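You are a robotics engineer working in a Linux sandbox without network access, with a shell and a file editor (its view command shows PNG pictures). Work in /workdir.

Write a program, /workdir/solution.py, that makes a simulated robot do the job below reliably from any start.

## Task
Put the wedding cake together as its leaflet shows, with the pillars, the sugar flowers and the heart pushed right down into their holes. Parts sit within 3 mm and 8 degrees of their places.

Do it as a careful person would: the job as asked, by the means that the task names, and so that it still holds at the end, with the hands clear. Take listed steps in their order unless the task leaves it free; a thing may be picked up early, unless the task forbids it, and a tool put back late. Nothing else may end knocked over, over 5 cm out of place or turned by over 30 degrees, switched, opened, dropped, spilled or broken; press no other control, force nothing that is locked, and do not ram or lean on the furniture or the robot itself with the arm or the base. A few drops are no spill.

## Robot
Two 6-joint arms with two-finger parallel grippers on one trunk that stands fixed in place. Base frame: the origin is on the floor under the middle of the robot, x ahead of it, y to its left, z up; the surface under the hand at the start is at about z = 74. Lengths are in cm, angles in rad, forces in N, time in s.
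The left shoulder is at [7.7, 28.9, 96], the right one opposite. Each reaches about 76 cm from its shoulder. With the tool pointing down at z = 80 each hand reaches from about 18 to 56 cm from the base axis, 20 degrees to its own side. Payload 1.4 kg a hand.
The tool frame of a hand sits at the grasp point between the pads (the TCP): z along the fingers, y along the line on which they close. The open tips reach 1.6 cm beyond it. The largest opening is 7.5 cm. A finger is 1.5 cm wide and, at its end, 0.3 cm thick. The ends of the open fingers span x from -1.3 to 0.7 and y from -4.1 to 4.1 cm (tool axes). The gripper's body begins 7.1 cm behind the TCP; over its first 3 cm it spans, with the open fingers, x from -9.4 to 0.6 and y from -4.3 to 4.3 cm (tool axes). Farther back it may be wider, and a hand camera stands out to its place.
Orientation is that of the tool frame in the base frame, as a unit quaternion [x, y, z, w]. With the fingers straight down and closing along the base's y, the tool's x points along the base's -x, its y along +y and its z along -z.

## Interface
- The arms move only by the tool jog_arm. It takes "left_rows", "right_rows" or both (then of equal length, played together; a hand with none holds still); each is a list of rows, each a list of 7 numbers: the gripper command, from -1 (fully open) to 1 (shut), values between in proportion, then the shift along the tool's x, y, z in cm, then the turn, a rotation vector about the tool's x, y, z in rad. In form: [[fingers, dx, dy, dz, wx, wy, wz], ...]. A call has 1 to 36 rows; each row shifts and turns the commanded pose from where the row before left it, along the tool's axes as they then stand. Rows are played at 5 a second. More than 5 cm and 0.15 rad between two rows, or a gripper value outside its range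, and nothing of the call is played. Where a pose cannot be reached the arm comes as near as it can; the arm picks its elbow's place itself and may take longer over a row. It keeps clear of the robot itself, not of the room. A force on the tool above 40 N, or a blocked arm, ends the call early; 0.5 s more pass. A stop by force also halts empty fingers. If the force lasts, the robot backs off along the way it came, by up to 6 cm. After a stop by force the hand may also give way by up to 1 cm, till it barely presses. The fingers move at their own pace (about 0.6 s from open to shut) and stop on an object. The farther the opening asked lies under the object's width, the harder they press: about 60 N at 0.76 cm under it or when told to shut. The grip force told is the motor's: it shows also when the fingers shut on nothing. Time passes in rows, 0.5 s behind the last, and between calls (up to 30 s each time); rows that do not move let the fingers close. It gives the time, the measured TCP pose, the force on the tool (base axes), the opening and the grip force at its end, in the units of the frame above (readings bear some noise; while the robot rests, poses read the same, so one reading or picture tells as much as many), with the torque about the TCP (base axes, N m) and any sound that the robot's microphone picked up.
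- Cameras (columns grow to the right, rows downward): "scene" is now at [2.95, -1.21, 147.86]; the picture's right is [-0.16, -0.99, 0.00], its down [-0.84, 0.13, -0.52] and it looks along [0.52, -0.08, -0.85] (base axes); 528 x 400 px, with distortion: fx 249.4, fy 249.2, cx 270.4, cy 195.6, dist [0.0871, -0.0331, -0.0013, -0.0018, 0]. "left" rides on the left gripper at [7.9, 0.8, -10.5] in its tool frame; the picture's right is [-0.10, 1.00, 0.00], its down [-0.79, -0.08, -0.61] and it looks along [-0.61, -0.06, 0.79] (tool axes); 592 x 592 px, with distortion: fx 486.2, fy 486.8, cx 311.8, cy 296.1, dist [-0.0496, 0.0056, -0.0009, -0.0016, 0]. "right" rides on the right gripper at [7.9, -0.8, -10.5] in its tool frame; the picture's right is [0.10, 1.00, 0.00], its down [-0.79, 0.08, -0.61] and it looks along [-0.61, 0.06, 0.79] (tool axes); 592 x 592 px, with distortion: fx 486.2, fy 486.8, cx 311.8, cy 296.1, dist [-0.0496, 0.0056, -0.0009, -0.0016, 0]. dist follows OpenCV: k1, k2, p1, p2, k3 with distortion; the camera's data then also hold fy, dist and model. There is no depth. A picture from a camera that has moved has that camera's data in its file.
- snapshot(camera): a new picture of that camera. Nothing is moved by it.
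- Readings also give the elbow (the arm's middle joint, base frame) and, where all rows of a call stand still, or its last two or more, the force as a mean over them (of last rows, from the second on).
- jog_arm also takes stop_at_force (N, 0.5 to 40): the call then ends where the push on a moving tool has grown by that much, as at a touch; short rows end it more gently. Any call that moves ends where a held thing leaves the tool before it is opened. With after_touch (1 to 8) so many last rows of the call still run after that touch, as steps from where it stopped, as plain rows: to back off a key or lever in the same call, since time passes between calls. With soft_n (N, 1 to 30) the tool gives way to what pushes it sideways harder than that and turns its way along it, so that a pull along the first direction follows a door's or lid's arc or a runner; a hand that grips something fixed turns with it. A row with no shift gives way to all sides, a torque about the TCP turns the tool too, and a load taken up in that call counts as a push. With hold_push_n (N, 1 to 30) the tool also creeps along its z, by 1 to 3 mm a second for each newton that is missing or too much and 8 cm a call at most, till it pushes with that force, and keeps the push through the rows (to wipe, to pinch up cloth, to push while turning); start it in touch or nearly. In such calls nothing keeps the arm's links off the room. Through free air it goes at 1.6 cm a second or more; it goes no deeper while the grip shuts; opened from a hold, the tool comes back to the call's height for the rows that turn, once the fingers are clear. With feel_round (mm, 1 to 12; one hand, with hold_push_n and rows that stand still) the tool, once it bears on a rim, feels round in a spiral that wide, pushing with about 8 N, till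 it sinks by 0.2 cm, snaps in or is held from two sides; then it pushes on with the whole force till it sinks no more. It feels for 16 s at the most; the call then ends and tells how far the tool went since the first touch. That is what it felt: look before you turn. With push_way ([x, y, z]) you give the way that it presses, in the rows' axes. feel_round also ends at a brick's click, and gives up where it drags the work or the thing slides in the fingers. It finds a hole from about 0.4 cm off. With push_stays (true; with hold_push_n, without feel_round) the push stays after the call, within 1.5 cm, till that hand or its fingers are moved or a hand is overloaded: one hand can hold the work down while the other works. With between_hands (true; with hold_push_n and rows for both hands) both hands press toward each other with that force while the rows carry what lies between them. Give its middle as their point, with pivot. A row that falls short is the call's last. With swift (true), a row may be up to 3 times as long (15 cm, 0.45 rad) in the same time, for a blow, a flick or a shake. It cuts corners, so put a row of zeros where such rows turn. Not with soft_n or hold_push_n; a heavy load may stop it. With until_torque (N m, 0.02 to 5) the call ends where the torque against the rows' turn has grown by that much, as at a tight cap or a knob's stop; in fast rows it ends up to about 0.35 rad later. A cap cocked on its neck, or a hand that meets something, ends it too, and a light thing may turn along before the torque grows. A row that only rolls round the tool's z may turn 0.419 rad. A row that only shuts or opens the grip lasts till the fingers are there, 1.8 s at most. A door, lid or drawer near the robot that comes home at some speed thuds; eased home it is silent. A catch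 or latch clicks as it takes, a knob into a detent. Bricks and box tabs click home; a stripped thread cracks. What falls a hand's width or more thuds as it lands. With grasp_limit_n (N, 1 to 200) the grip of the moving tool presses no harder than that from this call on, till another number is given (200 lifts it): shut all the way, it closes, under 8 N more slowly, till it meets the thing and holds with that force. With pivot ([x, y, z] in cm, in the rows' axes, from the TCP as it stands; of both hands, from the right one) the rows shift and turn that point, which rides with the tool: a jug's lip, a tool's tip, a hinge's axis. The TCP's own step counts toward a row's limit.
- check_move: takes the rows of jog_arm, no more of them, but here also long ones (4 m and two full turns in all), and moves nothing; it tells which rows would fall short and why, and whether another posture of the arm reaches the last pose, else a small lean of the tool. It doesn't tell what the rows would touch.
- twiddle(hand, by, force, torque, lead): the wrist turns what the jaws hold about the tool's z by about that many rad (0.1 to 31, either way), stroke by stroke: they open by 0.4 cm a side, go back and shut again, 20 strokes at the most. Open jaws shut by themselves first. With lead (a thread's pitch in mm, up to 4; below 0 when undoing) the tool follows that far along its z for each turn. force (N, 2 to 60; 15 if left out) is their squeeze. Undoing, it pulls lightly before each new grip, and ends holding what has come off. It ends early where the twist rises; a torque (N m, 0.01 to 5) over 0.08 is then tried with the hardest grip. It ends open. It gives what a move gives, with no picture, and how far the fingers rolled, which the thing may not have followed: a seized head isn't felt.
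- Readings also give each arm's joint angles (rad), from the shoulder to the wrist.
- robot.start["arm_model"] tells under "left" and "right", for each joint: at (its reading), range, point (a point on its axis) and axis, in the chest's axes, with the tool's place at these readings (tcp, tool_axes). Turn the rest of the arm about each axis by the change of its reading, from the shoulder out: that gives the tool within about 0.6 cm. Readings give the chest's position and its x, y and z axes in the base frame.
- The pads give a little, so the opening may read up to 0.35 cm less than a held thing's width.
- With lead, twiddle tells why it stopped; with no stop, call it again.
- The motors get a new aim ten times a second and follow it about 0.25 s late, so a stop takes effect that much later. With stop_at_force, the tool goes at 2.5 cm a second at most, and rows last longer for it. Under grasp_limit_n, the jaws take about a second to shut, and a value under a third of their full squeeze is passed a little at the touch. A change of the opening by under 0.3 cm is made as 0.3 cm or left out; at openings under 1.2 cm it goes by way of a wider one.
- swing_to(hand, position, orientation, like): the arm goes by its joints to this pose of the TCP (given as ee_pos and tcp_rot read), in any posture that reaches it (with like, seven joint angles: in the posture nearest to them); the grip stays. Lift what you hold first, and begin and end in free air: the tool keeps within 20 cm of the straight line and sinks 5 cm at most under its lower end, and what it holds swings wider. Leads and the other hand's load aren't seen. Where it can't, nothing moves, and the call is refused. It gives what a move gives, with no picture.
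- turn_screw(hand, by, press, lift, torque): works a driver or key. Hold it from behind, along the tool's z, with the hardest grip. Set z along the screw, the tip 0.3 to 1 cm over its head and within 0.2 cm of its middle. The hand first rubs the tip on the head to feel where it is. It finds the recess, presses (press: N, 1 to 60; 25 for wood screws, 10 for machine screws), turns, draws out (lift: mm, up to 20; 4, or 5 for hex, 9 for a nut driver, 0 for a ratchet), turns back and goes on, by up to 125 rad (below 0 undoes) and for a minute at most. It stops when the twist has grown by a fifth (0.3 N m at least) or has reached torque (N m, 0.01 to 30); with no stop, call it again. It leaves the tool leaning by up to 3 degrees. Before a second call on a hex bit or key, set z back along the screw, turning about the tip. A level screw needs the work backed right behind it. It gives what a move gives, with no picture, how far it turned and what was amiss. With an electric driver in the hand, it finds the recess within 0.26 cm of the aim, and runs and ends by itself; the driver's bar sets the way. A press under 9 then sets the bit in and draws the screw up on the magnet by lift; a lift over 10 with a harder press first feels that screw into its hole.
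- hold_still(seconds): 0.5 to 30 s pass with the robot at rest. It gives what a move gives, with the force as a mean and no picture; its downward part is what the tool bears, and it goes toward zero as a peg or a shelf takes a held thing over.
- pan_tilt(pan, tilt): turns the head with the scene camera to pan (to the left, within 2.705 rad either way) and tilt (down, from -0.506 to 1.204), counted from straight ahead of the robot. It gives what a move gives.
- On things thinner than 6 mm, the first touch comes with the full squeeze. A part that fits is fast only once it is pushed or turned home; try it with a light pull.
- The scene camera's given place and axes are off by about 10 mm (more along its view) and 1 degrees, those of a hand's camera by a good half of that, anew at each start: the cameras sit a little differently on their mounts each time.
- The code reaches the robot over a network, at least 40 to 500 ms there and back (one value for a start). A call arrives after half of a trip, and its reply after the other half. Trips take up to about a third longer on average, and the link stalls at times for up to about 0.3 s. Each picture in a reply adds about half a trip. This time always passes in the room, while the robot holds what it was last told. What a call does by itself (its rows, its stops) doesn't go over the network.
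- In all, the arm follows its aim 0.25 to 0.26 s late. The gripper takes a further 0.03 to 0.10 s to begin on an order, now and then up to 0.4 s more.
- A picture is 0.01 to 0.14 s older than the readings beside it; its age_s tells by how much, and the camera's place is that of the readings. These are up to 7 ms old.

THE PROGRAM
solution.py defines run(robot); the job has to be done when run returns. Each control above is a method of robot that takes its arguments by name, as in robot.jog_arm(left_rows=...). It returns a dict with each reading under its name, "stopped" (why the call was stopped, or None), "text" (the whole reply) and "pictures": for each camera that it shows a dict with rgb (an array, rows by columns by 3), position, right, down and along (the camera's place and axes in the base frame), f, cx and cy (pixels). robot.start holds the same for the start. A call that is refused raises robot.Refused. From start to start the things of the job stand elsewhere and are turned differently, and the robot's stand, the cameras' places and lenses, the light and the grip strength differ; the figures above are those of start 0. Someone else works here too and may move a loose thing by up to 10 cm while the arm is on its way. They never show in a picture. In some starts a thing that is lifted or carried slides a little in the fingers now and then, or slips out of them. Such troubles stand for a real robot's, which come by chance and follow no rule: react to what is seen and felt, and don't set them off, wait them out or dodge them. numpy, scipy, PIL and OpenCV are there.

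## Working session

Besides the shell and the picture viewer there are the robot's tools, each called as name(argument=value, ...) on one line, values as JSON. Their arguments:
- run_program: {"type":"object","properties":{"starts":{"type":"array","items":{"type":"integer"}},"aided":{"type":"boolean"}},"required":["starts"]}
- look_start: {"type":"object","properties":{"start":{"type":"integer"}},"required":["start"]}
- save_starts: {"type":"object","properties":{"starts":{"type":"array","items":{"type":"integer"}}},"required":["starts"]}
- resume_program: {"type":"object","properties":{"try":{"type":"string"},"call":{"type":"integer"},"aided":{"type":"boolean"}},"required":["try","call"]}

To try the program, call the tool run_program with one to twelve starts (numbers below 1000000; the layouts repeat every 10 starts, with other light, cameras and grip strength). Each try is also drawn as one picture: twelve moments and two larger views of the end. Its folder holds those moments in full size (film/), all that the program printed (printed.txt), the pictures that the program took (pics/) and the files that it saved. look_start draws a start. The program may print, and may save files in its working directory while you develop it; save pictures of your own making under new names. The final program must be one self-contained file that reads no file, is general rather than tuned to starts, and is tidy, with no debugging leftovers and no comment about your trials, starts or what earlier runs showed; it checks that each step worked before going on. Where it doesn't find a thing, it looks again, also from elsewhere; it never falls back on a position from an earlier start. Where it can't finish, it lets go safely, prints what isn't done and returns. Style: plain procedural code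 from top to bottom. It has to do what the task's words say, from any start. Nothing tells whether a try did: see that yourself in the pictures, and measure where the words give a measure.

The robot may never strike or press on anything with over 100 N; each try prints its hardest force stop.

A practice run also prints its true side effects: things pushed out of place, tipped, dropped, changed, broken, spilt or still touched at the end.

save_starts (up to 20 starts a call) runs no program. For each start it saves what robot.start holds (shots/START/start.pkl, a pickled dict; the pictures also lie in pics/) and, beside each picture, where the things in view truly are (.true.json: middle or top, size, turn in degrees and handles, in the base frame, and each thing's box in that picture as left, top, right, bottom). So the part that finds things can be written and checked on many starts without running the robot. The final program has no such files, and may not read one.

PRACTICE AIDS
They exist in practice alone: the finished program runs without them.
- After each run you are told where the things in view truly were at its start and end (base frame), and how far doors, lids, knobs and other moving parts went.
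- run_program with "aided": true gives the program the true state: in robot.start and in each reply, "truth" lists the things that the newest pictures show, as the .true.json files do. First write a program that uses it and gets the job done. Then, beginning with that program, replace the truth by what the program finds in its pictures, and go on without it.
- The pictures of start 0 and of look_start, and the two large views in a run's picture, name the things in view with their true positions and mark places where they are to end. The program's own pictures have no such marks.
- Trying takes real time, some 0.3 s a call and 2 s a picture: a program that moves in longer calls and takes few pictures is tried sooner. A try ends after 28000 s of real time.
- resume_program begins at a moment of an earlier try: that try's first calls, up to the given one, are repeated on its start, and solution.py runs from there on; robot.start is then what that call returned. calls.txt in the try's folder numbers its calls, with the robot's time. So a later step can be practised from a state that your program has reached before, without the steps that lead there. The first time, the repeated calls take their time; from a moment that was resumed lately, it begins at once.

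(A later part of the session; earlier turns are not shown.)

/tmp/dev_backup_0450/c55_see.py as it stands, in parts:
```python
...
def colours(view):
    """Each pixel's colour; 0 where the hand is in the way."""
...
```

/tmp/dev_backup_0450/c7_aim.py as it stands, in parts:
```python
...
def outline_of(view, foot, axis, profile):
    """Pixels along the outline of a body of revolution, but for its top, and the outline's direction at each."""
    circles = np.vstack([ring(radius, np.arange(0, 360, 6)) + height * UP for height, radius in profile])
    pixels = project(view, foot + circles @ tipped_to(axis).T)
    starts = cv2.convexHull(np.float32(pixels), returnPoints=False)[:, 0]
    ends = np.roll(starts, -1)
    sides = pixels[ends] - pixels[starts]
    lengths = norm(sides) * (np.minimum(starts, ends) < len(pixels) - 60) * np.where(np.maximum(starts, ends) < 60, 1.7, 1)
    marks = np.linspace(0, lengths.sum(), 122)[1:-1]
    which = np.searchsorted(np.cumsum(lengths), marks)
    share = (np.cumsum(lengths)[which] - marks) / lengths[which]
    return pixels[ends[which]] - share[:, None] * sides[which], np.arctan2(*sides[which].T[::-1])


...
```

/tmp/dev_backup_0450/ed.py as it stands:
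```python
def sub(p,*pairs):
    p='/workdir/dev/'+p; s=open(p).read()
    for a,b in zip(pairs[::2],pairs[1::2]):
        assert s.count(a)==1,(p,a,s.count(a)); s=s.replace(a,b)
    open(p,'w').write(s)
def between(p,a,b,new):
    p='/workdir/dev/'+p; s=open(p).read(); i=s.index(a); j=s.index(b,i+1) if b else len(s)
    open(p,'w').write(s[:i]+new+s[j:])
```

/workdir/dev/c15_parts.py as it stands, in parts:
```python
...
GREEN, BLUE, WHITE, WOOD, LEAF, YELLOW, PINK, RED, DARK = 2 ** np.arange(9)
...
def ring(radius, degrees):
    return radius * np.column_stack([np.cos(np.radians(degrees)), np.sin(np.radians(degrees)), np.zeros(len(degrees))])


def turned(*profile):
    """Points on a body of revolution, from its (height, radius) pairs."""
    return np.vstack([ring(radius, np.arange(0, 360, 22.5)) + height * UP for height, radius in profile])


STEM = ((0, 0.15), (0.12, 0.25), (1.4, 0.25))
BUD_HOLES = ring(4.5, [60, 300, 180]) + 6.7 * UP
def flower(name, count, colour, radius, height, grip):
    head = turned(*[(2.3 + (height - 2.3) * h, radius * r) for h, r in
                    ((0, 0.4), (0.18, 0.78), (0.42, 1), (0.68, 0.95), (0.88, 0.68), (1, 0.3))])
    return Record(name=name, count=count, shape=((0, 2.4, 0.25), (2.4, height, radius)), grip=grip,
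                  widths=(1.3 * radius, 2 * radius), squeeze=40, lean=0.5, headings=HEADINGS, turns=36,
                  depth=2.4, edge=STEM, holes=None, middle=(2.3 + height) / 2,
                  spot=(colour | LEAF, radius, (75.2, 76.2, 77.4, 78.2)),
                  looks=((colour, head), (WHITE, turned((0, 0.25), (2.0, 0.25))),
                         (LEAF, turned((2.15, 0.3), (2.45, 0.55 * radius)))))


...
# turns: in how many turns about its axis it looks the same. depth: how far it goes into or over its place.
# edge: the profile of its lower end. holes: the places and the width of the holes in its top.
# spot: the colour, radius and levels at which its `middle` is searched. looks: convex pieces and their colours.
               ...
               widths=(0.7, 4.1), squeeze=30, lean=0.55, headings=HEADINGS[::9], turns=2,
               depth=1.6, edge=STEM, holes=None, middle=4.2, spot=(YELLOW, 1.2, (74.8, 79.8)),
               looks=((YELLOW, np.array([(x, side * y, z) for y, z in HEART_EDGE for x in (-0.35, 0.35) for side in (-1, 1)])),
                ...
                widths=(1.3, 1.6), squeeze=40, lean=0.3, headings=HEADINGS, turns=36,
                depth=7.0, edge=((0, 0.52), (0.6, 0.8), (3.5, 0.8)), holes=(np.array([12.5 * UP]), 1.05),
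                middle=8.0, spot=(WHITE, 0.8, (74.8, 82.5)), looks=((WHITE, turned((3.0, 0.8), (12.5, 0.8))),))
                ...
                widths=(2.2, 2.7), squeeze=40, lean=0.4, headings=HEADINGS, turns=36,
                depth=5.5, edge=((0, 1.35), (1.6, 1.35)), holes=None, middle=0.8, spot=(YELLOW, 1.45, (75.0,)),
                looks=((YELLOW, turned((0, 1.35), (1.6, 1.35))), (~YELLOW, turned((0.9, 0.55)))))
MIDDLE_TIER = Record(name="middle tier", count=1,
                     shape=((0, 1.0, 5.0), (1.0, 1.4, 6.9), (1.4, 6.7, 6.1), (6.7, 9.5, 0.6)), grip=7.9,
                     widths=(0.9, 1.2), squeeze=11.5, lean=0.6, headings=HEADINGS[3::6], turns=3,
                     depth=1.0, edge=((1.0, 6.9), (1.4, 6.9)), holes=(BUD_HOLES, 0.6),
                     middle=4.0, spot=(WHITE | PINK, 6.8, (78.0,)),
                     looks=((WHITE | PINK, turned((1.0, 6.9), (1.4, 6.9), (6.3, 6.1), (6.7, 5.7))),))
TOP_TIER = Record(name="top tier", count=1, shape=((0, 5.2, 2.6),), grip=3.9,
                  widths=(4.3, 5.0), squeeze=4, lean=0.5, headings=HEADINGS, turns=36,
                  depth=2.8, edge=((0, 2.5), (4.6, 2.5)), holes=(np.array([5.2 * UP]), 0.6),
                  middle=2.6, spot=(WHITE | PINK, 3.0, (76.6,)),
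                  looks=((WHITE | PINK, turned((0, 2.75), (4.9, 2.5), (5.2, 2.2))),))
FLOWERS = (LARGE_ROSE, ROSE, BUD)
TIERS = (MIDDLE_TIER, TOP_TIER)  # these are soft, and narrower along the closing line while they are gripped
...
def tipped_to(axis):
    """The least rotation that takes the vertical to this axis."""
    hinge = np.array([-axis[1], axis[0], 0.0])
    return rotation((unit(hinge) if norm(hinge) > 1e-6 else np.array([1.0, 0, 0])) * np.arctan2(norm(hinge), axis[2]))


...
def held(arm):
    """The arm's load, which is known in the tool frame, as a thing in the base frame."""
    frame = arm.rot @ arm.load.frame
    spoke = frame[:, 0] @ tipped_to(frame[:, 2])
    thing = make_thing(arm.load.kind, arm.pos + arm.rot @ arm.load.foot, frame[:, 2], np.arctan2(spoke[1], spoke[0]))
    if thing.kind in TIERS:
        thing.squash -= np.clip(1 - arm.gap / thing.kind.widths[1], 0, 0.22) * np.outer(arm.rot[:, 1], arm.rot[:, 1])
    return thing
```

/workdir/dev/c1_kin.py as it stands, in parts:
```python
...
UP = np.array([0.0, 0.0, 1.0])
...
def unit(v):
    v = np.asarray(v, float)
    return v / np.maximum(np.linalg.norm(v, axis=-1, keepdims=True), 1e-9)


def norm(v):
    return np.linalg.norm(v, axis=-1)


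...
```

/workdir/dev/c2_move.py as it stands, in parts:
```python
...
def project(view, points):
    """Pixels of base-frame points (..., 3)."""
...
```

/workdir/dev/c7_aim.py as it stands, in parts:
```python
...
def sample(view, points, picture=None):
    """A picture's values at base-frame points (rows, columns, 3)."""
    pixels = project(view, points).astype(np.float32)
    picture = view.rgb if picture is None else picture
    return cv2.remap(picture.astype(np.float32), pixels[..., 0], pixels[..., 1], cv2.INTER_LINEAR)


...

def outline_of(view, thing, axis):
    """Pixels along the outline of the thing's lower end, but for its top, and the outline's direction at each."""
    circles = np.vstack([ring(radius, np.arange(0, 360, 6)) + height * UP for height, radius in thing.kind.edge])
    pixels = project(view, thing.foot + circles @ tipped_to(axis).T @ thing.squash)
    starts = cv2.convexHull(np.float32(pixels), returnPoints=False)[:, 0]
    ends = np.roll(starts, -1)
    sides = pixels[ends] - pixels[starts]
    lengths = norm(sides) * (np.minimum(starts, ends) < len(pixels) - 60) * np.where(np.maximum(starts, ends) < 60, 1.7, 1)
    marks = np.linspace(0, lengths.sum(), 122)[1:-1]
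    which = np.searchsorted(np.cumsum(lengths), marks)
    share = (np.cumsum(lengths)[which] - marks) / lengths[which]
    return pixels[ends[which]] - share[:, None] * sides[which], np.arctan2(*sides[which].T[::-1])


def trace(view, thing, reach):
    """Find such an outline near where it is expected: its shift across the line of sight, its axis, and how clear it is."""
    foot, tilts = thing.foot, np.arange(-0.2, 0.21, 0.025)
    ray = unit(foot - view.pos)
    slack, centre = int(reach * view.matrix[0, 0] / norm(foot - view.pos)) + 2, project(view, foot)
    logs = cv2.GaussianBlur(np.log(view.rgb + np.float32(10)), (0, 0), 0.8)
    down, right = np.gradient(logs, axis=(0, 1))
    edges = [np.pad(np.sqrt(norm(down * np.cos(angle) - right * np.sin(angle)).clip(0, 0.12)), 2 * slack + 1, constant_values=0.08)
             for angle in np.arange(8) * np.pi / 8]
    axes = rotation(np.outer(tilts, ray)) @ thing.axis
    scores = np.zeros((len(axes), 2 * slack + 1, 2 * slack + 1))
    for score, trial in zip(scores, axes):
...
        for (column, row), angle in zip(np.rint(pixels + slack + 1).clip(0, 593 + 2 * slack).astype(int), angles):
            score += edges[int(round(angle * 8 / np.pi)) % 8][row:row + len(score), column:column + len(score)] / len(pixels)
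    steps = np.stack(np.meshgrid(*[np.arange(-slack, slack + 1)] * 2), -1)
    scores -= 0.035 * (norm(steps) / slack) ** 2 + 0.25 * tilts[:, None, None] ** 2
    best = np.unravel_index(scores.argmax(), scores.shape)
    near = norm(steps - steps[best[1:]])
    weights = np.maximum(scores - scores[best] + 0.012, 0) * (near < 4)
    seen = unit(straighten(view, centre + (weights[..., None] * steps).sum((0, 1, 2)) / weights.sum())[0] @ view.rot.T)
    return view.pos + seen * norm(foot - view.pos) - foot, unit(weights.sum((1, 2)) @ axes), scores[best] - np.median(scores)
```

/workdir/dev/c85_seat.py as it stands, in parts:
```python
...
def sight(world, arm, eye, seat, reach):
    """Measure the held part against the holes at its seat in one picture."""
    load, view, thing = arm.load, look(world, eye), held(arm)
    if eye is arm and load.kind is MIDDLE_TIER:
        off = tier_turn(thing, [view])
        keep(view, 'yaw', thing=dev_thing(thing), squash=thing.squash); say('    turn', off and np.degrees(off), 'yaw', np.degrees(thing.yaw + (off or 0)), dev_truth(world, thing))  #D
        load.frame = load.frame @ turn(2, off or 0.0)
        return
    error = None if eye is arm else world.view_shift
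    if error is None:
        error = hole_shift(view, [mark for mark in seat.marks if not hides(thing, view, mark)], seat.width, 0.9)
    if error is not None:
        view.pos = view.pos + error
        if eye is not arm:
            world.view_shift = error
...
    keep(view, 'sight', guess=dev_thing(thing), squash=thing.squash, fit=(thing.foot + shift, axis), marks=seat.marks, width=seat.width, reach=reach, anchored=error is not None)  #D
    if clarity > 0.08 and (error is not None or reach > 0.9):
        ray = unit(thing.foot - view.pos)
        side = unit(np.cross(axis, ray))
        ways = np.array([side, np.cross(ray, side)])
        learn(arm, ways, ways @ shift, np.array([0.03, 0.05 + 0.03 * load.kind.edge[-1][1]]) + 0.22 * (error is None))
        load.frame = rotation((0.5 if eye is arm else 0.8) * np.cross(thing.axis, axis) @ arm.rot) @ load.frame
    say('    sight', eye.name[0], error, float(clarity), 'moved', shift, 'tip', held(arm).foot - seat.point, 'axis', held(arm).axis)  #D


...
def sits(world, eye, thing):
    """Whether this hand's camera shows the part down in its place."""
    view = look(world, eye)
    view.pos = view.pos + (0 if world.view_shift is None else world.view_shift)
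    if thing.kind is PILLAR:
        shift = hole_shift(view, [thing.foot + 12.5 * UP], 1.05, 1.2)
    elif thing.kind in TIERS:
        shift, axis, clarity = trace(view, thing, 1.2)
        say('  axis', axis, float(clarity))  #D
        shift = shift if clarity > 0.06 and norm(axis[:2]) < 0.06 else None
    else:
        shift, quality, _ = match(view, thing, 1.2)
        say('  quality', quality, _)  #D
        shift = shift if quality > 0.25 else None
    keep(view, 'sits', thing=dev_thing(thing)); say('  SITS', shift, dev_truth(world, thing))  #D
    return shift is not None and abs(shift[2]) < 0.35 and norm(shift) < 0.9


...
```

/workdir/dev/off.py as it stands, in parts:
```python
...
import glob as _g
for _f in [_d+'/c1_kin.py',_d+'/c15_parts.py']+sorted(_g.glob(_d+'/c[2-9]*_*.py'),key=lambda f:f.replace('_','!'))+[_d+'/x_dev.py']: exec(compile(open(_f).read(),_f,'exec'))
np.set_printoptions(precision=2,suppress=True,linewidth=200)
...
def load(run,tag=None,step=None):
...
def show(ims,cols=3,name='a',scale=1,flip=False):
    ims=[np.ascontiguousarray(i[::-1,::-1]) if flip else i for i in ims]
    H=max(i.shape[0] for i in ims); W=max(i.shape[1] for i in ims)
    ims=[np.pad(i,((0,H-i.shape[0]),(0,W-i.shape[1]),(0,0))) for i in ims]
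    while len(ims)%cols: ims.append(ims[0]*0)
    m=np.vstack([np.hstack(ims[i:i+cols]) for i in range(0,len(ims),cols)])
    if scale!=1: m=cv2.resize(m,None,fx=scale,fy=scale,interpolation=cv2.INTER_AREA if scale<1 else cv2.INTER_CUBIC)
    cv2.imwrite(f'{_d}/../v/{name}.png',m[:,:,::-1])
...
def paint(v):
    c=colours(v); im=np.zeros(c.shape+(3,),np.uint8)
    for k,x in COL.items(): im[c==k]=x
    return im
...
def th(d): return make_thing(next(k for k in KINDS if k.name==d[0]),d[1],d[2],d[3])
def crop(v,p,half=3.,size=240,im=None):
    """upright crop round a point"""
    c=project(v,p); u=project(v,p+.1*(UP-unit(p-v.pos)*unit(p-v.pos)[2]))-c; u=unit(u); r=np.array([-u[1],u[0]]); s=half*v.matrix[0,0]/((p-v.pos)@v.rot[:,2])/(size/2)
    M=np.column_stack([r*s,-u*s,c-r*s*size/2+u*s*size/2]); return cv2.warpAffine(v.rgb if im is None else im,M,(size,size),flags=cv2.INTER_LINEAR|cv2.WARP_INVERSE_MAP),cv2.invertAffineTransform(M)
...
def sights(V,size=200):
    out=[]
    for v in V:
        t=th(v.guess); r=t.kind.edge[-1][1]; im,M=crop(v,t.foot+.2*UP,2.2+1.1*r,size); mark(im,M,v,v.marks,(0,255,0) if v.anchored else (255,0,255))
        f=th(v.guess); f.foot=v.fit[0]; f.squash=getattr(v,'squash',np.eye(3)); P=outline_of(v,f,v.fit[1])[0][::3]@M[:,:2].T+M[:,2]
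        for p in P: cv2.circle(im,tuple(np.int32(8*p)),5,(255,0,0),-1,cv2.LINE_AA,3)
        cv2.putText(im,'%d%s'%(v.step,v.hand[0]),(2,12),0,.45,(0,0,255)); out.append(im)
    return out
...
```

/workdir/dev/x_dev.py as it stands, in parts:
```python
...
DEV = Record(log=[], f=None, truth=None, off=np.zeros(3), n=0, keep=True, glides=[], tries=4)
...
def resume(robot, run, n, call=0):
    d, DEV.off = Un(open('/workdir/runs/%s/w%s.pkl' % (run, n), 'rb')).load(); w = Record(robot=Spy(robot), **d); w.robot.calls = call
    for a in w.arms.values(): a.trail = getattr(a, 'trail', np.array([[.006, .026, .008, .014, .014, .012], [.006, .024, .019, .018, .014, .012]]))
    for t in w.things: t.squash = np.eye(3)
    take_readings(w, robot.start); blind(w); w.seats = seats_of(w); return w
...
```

View /workdir/v/a.png

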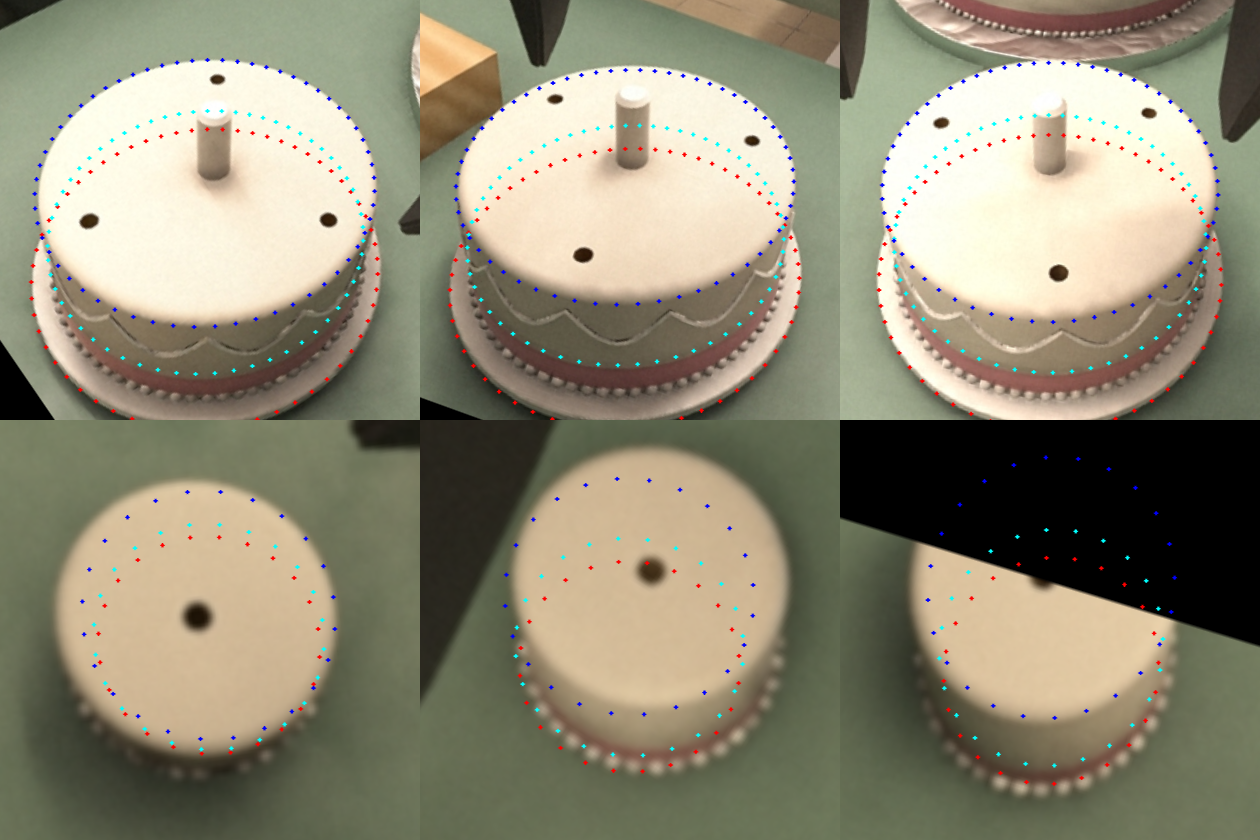

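```bash
cd /workdir && grep -n "edge" dev/c*.py dev/off.py dev/mock.py | grep -v "edges\b" | cut -c1-170; python3 - <<'E'
exec(open('/workdir/dev/ed.py').read())
sub('c15_parts.py', "depth=2.4, edge=STEM, holes=None,", "depth=2.4, edge=STEM, ribbon=None,", "depth=1.6, edge=STEM, holes=None,", "depth=1.6, edge=STEM, ribbon=None,",
"holes=(np.array([12.5 * UP]), 1.05),", "ribbon=None,", "edge=((0, 1.35), (1.6, 1.35)), holes=None,", "edge=((0, 1.35), (1.6, 1.35)), ribbon=None,",
"holes=(BUD_HOLES, 0.6),", "ribbon=((3.1, 6.0), (5.6, 6.0)),", "edge=((0, 2.5), (4.6, 2.5)), holes=(np.array([5.2 * UP]), 0.6),", "edge=((0, 2.9), (0.3, 2.95)), ribbon=((1.5, 2.75), (4.4, 2.75)),",
"# edge: the profile of its lower end. holes: the places and the width of the holes in its top.", "# edge: the profile (height, radius) of its lower end. ribbon: that of a tier from its ribbon's upper edge on.",
"shape=((0, 5.2, 2.6),), grip=3.9,\n                  widths=(4.3, 5.0)", "shape=((0, 5.2, 2.85),), grip=3.9,\n                  widths=(4.3, 5.5)",
"turned((0, 2.75), (4.9, 2.5), (5.2, 2.2))", "turned((0.1, 2.95), (4.9, 2.75), (5.2, 2.45))")
sub('c7_aim.py', '''def outline_of(view, thing, axis):
    """Pixels along the outline of the thing's lower end, but for its top, and the outline's direction at each."""
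    circles = np.vstack([ring(radius, np.arange(0, 360, 6)) + height * UP for height, radius in thing.kind.edge])''',
'''def outline_of(view, thing, axis, profile):
    """Pixels along the outline of a piece of the thing, but for its top, and the outline's direction at each."""
    circles = np.vstack([ring(radius, np.arange(0, 360, 6)) + height * UP for height, radius in profile])''',
'''        pixels, angles = outline_of(view, thing, trial)
''', '''        pieces = [outline_of(view, thing, trial, profile) for profile in (thing.kind.edge, thing.kind.ribbon) if profile]
        pixels, angles = map(np.concatenate, zip(*pieces))
''', '"""Find such an outline near', '"""Find the thing\'s outline near')
sub('off.py', "P=outline_of(v,f,v.fit[1])[0][::3]", "P=np.vstack([outline_of(v,f,v.fit[1],p)[0][::3] for p in (f.kind.edge,f.kind.ribbon) if p])")
E
dev/o <<'E'
V=load('039_start32','sight'); Y=load('039_start32','yaw')
y=Y[0].tool_rot[:,1]; S=np.eye(3)-.2*np.outer(y,y)
for r in (5.9,6.0,6.1):
  for h in (2.9,3.0,3.1,3.2,3.3):
    MIDDLE_TIER.ribbon=((h,r),(5.6,r)); C=[]
    for v in V[:10]:
        t=th(v.guess); t.squash=S; C.append(trace(v,t,1.0)[2])
    print(r,h,np.round(np.mean(C),4),end=' | ')
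  print()
MIDDLE_TIER.ribbon=((3.1,6.),(5.6,6.))
for v in V:
    t=th(v.guess); t.squash=v.squash=S; s,a,c=trace(v,t,1.0); v.fit=(t.foot+s,a); T=[x for x in v.truth if x['name']=='middle cake tier'][0]
    d=T['centre']+v.off-(t.foot+s+4.75*a); ray=unit(t.foot-v.pos); print(ray,d-ray*(d@ray),a,round(c,2))
show(sights(V[:6],330),3)
E
```

```text
dev/c15_parts.py:27:                  depth=2.4, edge=STEM, holes=None, middle=(2.3 + height) / 2,
dev/c15_parts.py:36:# edge: the profile of its lower end. holes: the places and the width of the holes in its top.
dev/c15_parts.py:44:               depth=1.6, edge=STEM, holes=None, middle=4.2, spot=(YELLOW, 1.2, (74.8, 79.8)),
dev/c15_parts.py:49:                depth=7.0, edge=((0, 0.52), (0.6, 0.8), (3.5, 0.8)), holes=(np.array([12.5 * UP]), 1.05),
dev/c15_parts.py:53:                depth=5.5, edge=((0, 1.35), (1.6, 1.35)), holes=None, middle=0.8, spot=(YELLOW, 1.45, (75.0,)),
dev/c15_parts.py:58:                     depth=1.0, edge=((1.0, 6.9), (1.4, 6.9)), holes=(BUD_HOLES, 0.6),
dev/c15_parts.py:63:                  depth=2.8, edge=((0, 2.5), (4.6, 2.5)), holes=(np.array([5.2 * UP]), 0.6),
dev/c7_aim.py:64:    circles = np.vstack([ring(radius, np.arange(0, 360, 6)) + height * UP for height, radius in thing.kind.edge])
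dev/c85_seat.py:39:    watcher, (height, radius) = other_arm(world, arm), seat.kind.edge[-1]
dev/c85_seat.py:71:    height, radius = thing.kind.edge[-1]
dev/c85_seat.py:73:    return ((norm(local[:, :2]) < radius) & (local[:, 2] > thing.kind.edge[0][0] - 0.15) & (local[:, 2] < height)).any()
dev/c85_seat.py:97:        learn(arm, ways, ways @ shift, np.array([0.03, 0.05 + 0.03 * load.kind.edge[-1][1]]) + 0.22 * (error is None))
dev/c85_seat.py:186:    """Hook a collar's low edge beside the pillar's top, swing it against the pillar and tip it down over it."""
dev/off.py:104:        t=th(v.guess); r=t.kind.edge[-1][1]; im,M=crop(v,t.foot+.2*UP,2.2+1.1*r,size); mark(im,M,v,v.marks,(0,255,0) if v.anchored else (255,0,255))
5.9 2.9 0.1293 | 5.9 3.0 0.1256 | 5.9 3.1 0.115 | 5.9 3.2 0.1148 | 5.9 3.3 0.117 | 
6.0 2.9 0.1238 | 6.0 3.0 0.1247 | 6.0 3.1 0.1149 | 6.0 3.2 0.1119 | 6.0 3.3 0.1145 | 
6.1 2.9 0.1194 | 6.1 3.0 0.1238 | 6.1 3.1 0.1155 | 6.1 3.2 0.1098 | 6.1 3.3 0.1135 | 
[ 0.45  0.87 -0.17] [ 0.06 -0.16 -0.65] [0.09 0.13 0.99] 0.11
[ 0.91 -0.31 -0.29] [ 0.05 -0.06  0.23] [0.09 0.12 0.99] 0.1
[ 0.96 -0.01 -0.29] [ 0.07 -0.11  0.24] [0.1  0.13 0.99] 0.11
[ 0.96 -0.01 -0.29] [ 0.11 -0.11  0.35] [0.09 0.11 0.99] 0.09
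[ 0.52  0.84 -0.16] [ 0.04 -0.16 -0.73] [0.1  0.12 0.99] 0.12
[ 0.52  0.84 -0.17] [ 0.08 -0.18 -0.63] [0.11 0.12 0.99] 0.12
[ 0.83  0.5  -0.23] [ 0.06 -0.13 -0.06] [0.07 0.16 0.98] 0.11
[ 0.84  0.5  -0.22] [ 0.2  -0.38 -0.11] [0.09 0.13 0.99] 0.12
[ 0.84  0.5  -0.19] [ 0.19 -0.39 -0.18] [0.08 0.15 0.99] 0.15
[-0.01  0.98 -0.18] [ 0.38 -0.06 -0.36] [0.06 0.16 0.99] 0.13
[-0.02  0.98 -0.19] [ 0.41 -0.03 -0.18] [0.09 0.14 0.99] 0.13
[ 0.84  0.52 -0.17] [ 0.21 -0.52 -0.59] [0.09 0.15 0.99] 0.12
[ 0.84  0.52 -0.18] [ 0.   -0.16 -0.46] [0.1  0.11 0.99] 0.13
[ 0.84  0.52 -0.18] [ 0.03 -0.21 -0.48] [0.1  0.12 0.99] 0.13
[ 0.84  0.51 -0.19] [ 0.2  -0.43 -0.28] [0.09 0.13 0.99] 0.15
[ 0.83  0.52 -0.2 ] [ 0.19 -0.31 -0.04] [0.07 0.16 0.98] 0.16
[ 0.84  0.52 -0.18] [ 0.23 -0.46 -0.25] [0.07 0.16 0.98] 0.13
```

View /workdir/v/a.png

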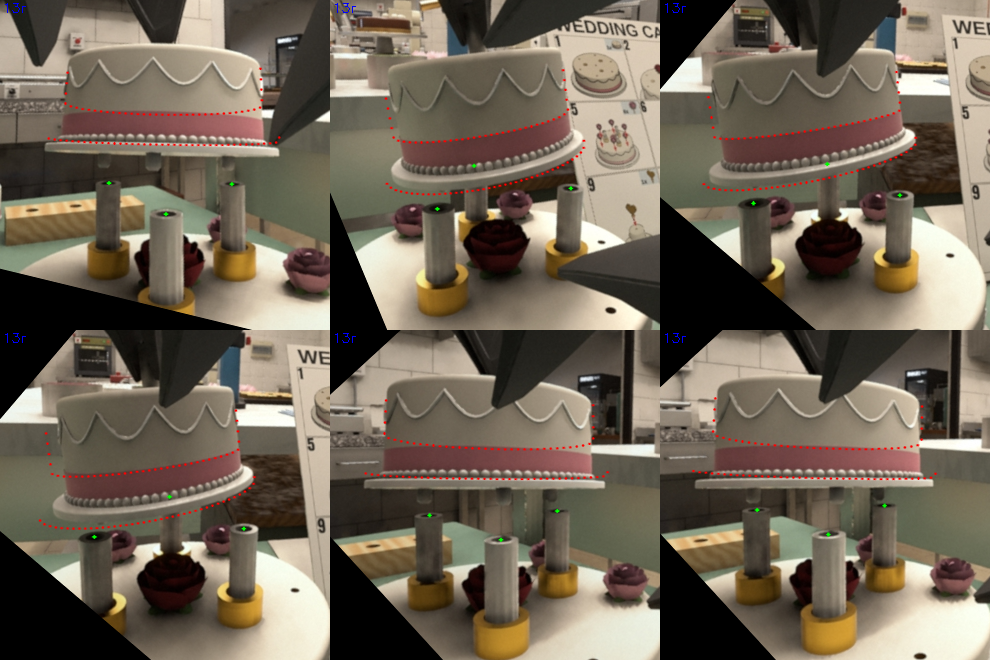

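```bash
cd /workdir && python3 - <<'E'
exec(open('/workdir/dev/ed.py').read())
sub('c15_parts.py', "ribbon=((3.1, 6.0), (5.6, 6.0)),", "ribbon=(3.0, 6.0),", "ribbon=((1.5, 2.75), (4.4, 2.75)),", "ribbon=(1.5, 2.75),",
"ribbon: that of a tier from its ribbon's upper edge on.", "ribbon: the same of a tier's ribbon's upper edge.")
sub('c7_aim.py', '''def outline_of(view, thing, axis, profile):
    """Pixels along the outline of a piece of the thing, but for its top, and the outline's direction at each."""
    circles = np.vstack([ring(radius, np.arange(0, 360, 6)) + height * UP for height, radius in profile])''',
'''def outline_of(view, thing, axis):
    """Pixels along the outline of the thing's lower end, but for its top, and the outline's direction at each."""
    circles = np.vstack([ring(radius, np.arange(0, 360, 6)) + height * UP for height, radius in thing.kind.edge])''',
'''def trace(view''', '''def ribbon_of(view, thing, axis):
    """The same along a tier's ribbon and its two sides."""
    (height, radius), frame = thing.kind.ribbon, thing.squash @ tipped_to(axis)
    eye = np.linalg.solve(frame, view.pos - thing.foot)
    angles = np.arctan2(eye[1], eye[0]) + np.arccos(radius / norm(eye[:2])) * np.linspace(-1, 1, 61)
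    arc = ring(radius, np.degrees(angles)) + height * UP
    lines = project(view, thing.foot + np.array([arc, *(arc[[0, -1], None] + np.outer(np.linspace(-1, 2.6, 61), UP))]) @ frame.T)
    return (lines[:, 1:] + lines[:, :-1]).reshape(-1, 2) / 2, np.arctan2(*np.diff(lines, axis=1).reshape(-1, 2).T[::-1])


def trace(view''',
'''        pieces = [outline_of(view, thing, trial, profile) for profile in (thing.kind.edge, thing.kind.ribbon) if profile]
        pixels, angles = map(np.concatenate, zip(*pieces))
''', '''        pixels, angles = outline_of(view, thing, trial)
        if thing.kind.ribbon:
            pixels, angles = map(np.concatenate, zip((pixels, angles), ribbon_of(view, thing, trial)))
''')
sub('off.py', "P=np.vstack([outline_of(v,f,v.fit[1],p)[0][::3] for p in (f.kind.edge,f.kind.ribbon) if p])", "P=np.vstack([g(v,f,v.fit[1])[0][::4] for g in (outline_of,ribbon_of)[:1+bool(f.kind.ribbon)]])")
E
dev/o <<'E'
V=load('039_start32','sight'); Y=load('039_start32','yaw')
y=Y[0].tool_rot[:,1]
def guess(v,s):
    t=th(v.guess); t.squash=v.squash=np.eye(3)-(1-s)*np.outer(y,y); T=[x for x in v.truth if x['name']=='middle cake tier'][0]
    t.foot=T['centre']+v.off-4.75*t.axis+[-.1,.15,.1]; return t
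def sc(s,h,r): 
    MIDDLE_TIER.ribbon=(h,r); return np.round(np.mean([trace(v,guess(v,s),.6)[2] for v in [V[i] for i in (0,1,2,4,6,9,11)]]),4)
print([(s,sc(s,3.,6.)) for s in (.74,.77,.8,.83)]); print([(h,sc(.78,h,6.)) for h in (2.8,2.9,3.,3.1)]); print([(r,sc(.78,2.95,r)) for r in (5.8,5.9,6.,6.1)])
MIDDLE_TIER.ribbon=(2.95,6.)
for v in V:
    t=guess(v,.78); s,a,c=trace(v,t,1.0); v.fit=(t.foot+s,a); print(unit(t.foot-v.pos),s,a,round(c,2))
show(sights([V[i] for i in (0,1,2,6,9,11)],330),3)
E
```

```text
[(0.74, np.float64(0.1246)), (0.77, np.float64(0.1277)), (0.8, np.float64(0.1168)), (0.83, np.float64(0.11))]
[(2.8, np.float64(0.1188)), (2.9, np.float64(0.1247)), (3.0, np.float64(0.1235)), (3.1, np.float64(0.1118))]
[(5.8, np.float64(0.1192)), (5.9, np.float64(0.1267)), (6.0, np.float64(0.1261)), (6.1, np.float64(0.1151))]
[ 0.44  0.88 -0.17] [-0.02 -0.03 -0.18] [0.1  0.13 0.99] 0.17
[ 0.91 -0.31 -0.28] [-0.12 -0.2  -0.17] [0.09 0.12 0.99] 0.14
[ 0.96 -0.01 -0.29] [ 0.04 -0.07  0.14] [0.1  0.11 0.99] 0.11
[ 0.96  0.   -0.29] [0.02 0.08 0.07] [0.09 0.09 0.99] 0.1
[ 0.51  0.84 -0.16] [-0.03 -0.01 -0.14] [0.09 0.13 0.99] 0.18
[ 0.52  0.84 -0.17] [-0.08  0.01 -0.19] [0.09 0.13 0.99] 0.15
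[ 0.83  0.51 -0.23] [ 0.12 -0.09  0.24] [0.08 0.15 0.99] 0.1
[ 0.83  0.51 -0.23] [-0.13  0.28  0.15] [0.09 0.13 0.99] 0.1
[ 0.84  0.51 -0.19] [-0.06  0.05 -0.1 ] [0.08 0.15 0.99] 0.11
[ 0.    0.98 -0.19] [ 0.3  -0.07 -0.33] [0.05 0.16 0.99] 0.13
[-0.    0.98 -0.2 ] [ 0.13 -0.08 -0.37] [0.09 0.14 0.99] 0.13
[ 0.84  0.52 -0.17] [-0.16  0.19 -0.22] [0.09 0.14 0.99] 0.11
[ 0.83  0.52 -0.19] [-0.15  0.33  0.28] [0.14 0.05 0.99] 0.11
[ 0.83  0.52 -0.19] [-0.1   0.28  0.32] [0.15 0.05 0.99] 0.11
[ 0.84  0.51 -0.2 ] [-0.16  0.15 -0.29] [0.09 0.13 0.99] 0.1
[ 0.83  0.52 -0.21] [-0.02  0.01 -0.05] [0.1  0.13 0.99] 0.12
[ 0.84  0.51 -0.19] [-0.11  0.14 -0.08] [0.08 0.15 0.99] 0.1
```

View /workdir/v/a.png

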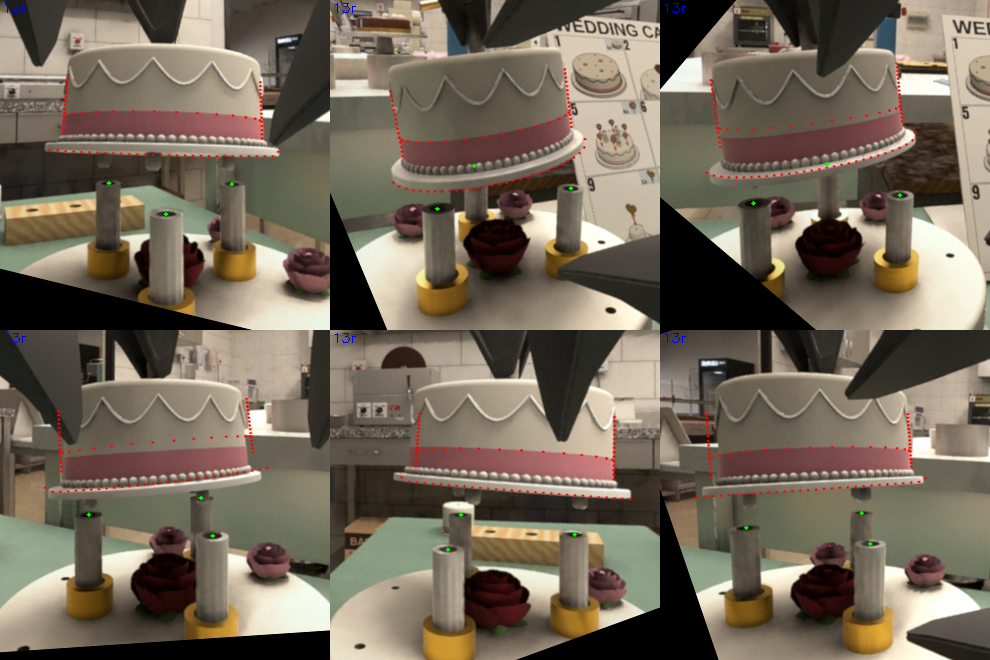

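```bash
cd /workdir && python3 - <<'E'
exec(open('/workdir/dev/ed.py').read())
between('c7_aim.py', 'def ribbon_of(', 'def trace(view', '')
sub('c7_aim.py', '''        if thing.kind.ribbon:
            pixels, angles = map(np.concatenate, zip((pixels, angles), ribbon_of(view, thing, trial)))
''', '', ' @ tipped_to(axis).T @ thing.squash)', ' @ tipped_to(axis).T)')
open('/workdir/dev/c7_aim.py','a').write('''

def pink_ends(view, points, way, reach):
    """How far along this way from each point the picture turns from pink to something else, and how clearly."""
    steps = np.arange(-reach - 0.5, reach + 0.3, 0.025)
    signs = np.select([colours(view) & (PINK | RED) > 0, colours(view) > 0], [1, -1], 0)
    seen = sample(view, points[:, None] + steps[:, None] * way, signs)
    drops = np.array([np.correlate(line, np.append(np.full(20, 0.025), np.full(12, -0.5 / 12))) for line in seen])
    offsets = steps[20:len(drops[0]) + 20] - 0.012
    return offsets[(drops - 0.1 * (offsets / reach) ** 2).argmax(1)], drops.max(1)


def trace_ribbon(view, tier, reach):
    """Find a tier by its ribbon: its shift across the line of sight, its axis, and how clear it is."""
    (height, radius), axis = tier.kind.ribbon, tier.axis
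    middle = tier.foot + height * axis
    ray = unit(middle - view.pos)
    side = unit(np.cross(axis, ray))
    for _ in range(3):
        frame = tier.squash @ tipped_to(axis)
        eye = np.linalg.solve(frame, view.pos - middle)
        angles = np.arctan2(eye[1], eye[0]) + np.arccos(radius / norm(eye[:2])) * np.linspace(-1, 1, 41)
        arc = ring(radius, np.degrees(angles)) @ frame.T
        rises, clear = pink_ends(view, middle + arc[3:-3], axis, reach)
        design = np.column_stack([np.ones(35), -arc[3:-3]])
        fit = least_squares(lambda x: np.append((design @ x - rises) * (clear > 0.7), 1.5 * x[1:]),
                            np.zeros(4), loss="soft_l1", f_scale=0.04).x
        middle, axis = middle + fit[0] * axis, unit(axis + fit[1:])
        ends = [pink_ends(view, middle + end - np.outer(np.linspace(0.25, 0.65, 5), axis), np.sign(end @ side) * side, reach)
                for end in arc[[0, -1]]]
        widening = [np.median(offsets) for offsets, _ in ends]
        middle = middle + side * np.sign(arc[0] @ side) * (widening[0] - widening[1]) / 2
    shift = middle - height * axis - tier.foot
    clarity = min(np.median(clear), *(np.median(drops) for _, drops in ends)) * (abs(sum(widening)) < 0.7)
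    DEV.wide = sum(widening)  #D
    return shift - ray * (shift @ ray), axis, clarity - 0.55
''')
sub('c15_parts.py', 'ribbon=(3.0, 6.0)', 'ribbon=(2.95, 6.0)', '0, 0.22) * np.outer', '0, 0.25) * np.outer')
sub('c85_seat.py', "shift, axis, clarity = trace(view, thing, reach)", "shift, axis, clarity = (trace_ribbon if load.kind in TIERS else trace)(view, thing, reach)", "trace(view, thing, 1.2)", "trace_ribbon(view, thing, 1.2)")
sub('off.py', "P=np.vstack([g(v,f,v.fit[1])[0][::4] for g in (outline_of,ribbon_of)[:1+bool(f.kind.ribbon)]])", "P=(project(v,f.foot+(ring(f.kind.ribbon[1],np.arange(0,360,6))+f.kind.ribbon[0]*UP)@(f.squash@tipped_to(v.fit[1])).T) if f.kind.ribbon else outline_of(v,f,v.fit[1])[0][::3])")
E
dev/o <<'E'
A=load('039_start32','sight yaw'); V=[]
for v in A:
    if v.tag=='yaw': y=v.tool_rot[:,1]; continue
    t=th(v.guess); t.squash=v.squash=np.eye(3)-.225*np.outer(y,y); T=[x for x in v.truth if x['name']=='middle cake tier'][0]
    s,a,c=trace_ribbon(v,t,1.0); v.fit=(t.foot+s,a); ray=unit(t.foot-v.pos); d=T['centre']+v.off-(t.foot+s+4.75*a); print(ray,d-ray*(d@ray),a,round(c,2),round(DEV.wide,2),T['tilt']); V.append(v)
show(sights([V[i] for i in (0,1,2,6,9,11)],330)+[crop(V[i],th(V[i].guess).foot,9.8,330,paint(V[i]))[0] for i in (0,1,6)],3)
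E
```

```text
[ 0.45  0.87 -0.17] [ 0.15 -0.07  0.03] [0.09 0.13 0.99] 0.26 0.13 9
[ 0.91 -0.31 -0.29] [0.06 0.08 0.09] [0.1  0.12 0.99] 0.4 -0.02 9
[ 0.96 -0.01 -0.29] [0.03 0.06 0.1 ] [0.1  0.13 0.99] 0.42 -0.07 9
[ 0.96 -0.01 -0.29] [0.04 0.13 0.14] [0.1  0.11 0.99] 0.41 0.0 8
[ 0.52  0.84 -0.16] [ 0.04 -0.03  0.  ] [0.09 0.12 0.99] 0.41 0.03 8
[ 0.52  0.84 -0.17] [ 0.07 -0.03  0.09] [0.09 0.13 0.99] 0.41 -0.05 9
[ 0.83  0.5  -0.23] [ 0.06 -0.04  0.12] [0.1  0.13 0.99] 0.42 -0.12 9
[ 0.84  0.5  -0.22] [0.02 0.   0.08] [0.09 0.13 0.99] 0.42 -0.15 9
[ 0.84  0.5  -0.19] [0.03 0.01 0.14] [0.05 0.14 0.99] 0.41 -0.15 8
[-0.01  0.98 -0.18] [0.09 0.01 0.04] [0.05 0.13 0.99] 0.41 0.2 8
[-0.02  0.98 -0.19] [0.11 0.01 0.05] [0.08 0.12 0.99] 0.41 0.28 8
[ 0.84  0.52 -0.17] [ 0.09 -0.1   0.12] [0.09 0.12 0.99] 0.42 -0.12 8
[ 0.84  0.52 -0.18] [ 0.06 -0.07  0.07] [0.09 0.12 0.99] 0.41 -0.07 8
[ 0.84  0.52 -0.18] [ 0.03 -0.01  0.09] [0.1  0.13 0.99] 0.41 -0.12 8
[ 0.84  0.51 -0.19] [ 0.06 -0.07  0.1 ] [0.09 0.13 0.99] 0.41 -0.1 8
[ 0.83  0.52 -0.2 ] [0.01 0.02 0.1 ] [0.05 0.13 0.99] 0.41 -0.12 8
[ 0.84  0.52 -0.18] [ 0.03 -0.03  0.06] [0.04 0.14 0.99] 0.41 -0.05 8
```

View /workdir/v/a.png

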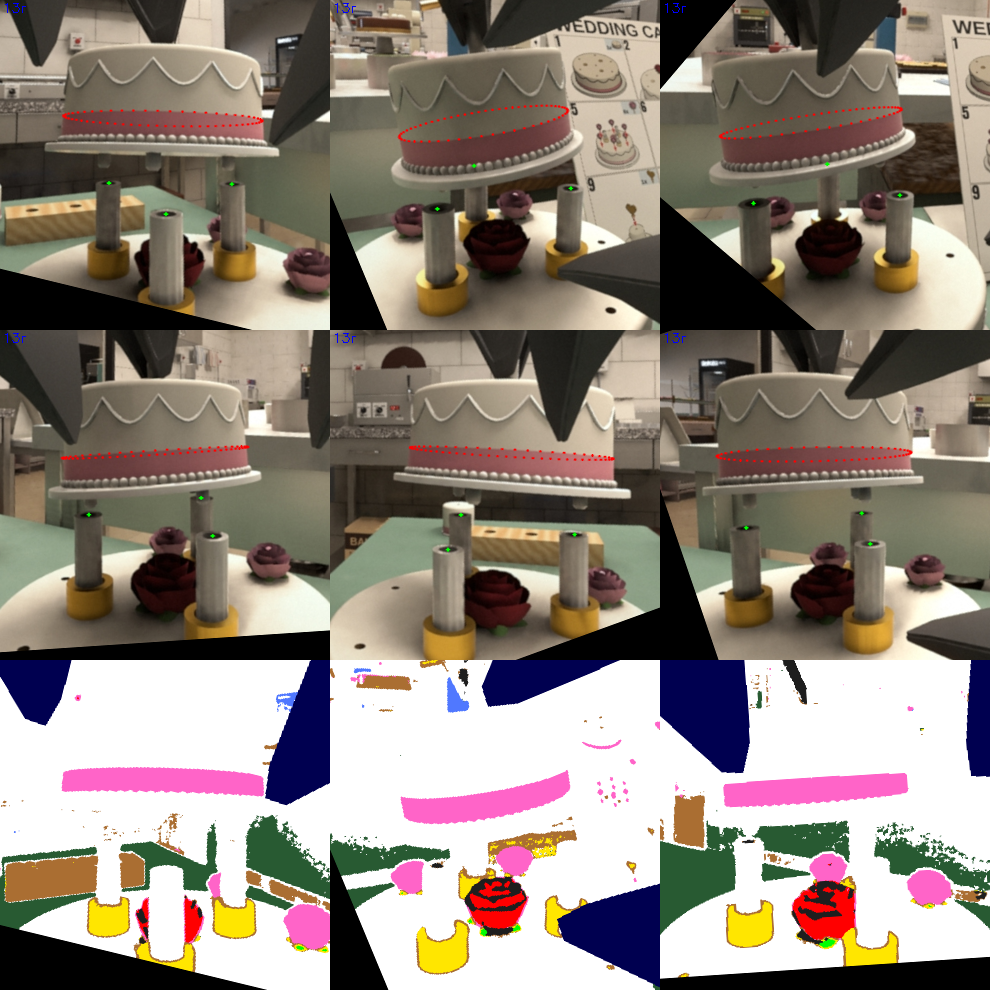

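```bash
cd /workdir && cat > dev/e32.py <<'E'
def run(robot):
    DEV.tries = 3
    steps(resume(robot, '038_start32', 9, 623), range(13, 19))
E
./mk dev/e32.py
```

```text
(no output)
```

resume_program(try="038_start32", call=623, aided=true)

```text
start 32: the program ran to its end; ended at 1392 s after 133 calls; force stops 0; side effects: cake bud3 is still touched; picture: runs/043_start32/film.png
truly, at the start (base frame, cm): bottom cake tier middle [45.5, -5.0, 78.1], turned -90.0 degrees; middle cake tier middle [54.3, 17.5, 78.7], turned -75.0 degrees; top cake tier middle [39.0, 44.4, 76.6], turned -39.0 degrees; cake pillar middle [44.7, 33.6, 80.7], turned -94.0 degrees; pillar collar middle [28.5, 3.5, 74.8], turned -63.0 degrees; cake pillar middle [50.7, 33.1, 80.7], turned -94.0 degrees; pillar collar middle [27.7, -13.3, 74.8], turned -153.0 degrees; cake pillar middle [56.7, 32.7, 80.7], turned -94.0 degrees; pillar collar middle [37.6, 23.7, 74.8], turned -106.0 degrees; sugar rose middle [28.5, -42.4, 76.2], turned -42.0 degrees; sugar rose middle [51.3, -49.3, 76.2], turned 26.0 degrees; sugar rose middle [29.4, -50.6, 76.1], turned -25.0 degrees; sugar rose middle [26.7, -19.2, 76.2], turned -113.0 degrees; sugar rose middle [43.6, -55.1, 75.3], turned -152.0 degrees; sugar rose middle [43.8, -49.7, 76.2], turned 21.0 degrees; sugar rosebud middle [27.0, -37.7, 76.0], turned 91.0 degrees
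truly, at the end (base frame, cm): sugar rose middle [28.5, -42.4, 76.2], turned -42.0 degrees; sugar rose middle [29.4, -50.6, 76.1], turned -25.0 degrees; sugar rose middle [43.6, -55.1, 75.3], turned -152.0 degrees; sugar rosebud middle [27.0, -37.7, 76.0], turned 91.0 degrees; sugar rosebud middle [27.0, -29.9, 77.4], turned -90.0 degrees; heart topper middle [44.5, -35.1, 78.4], turned -90.0 degrees; flower holder middle [39.0, -32.5, 75.6], turned -90.0 degrees; leaflet middle [63.1, -39.5, 87.3], turned -90.0 degrees
```

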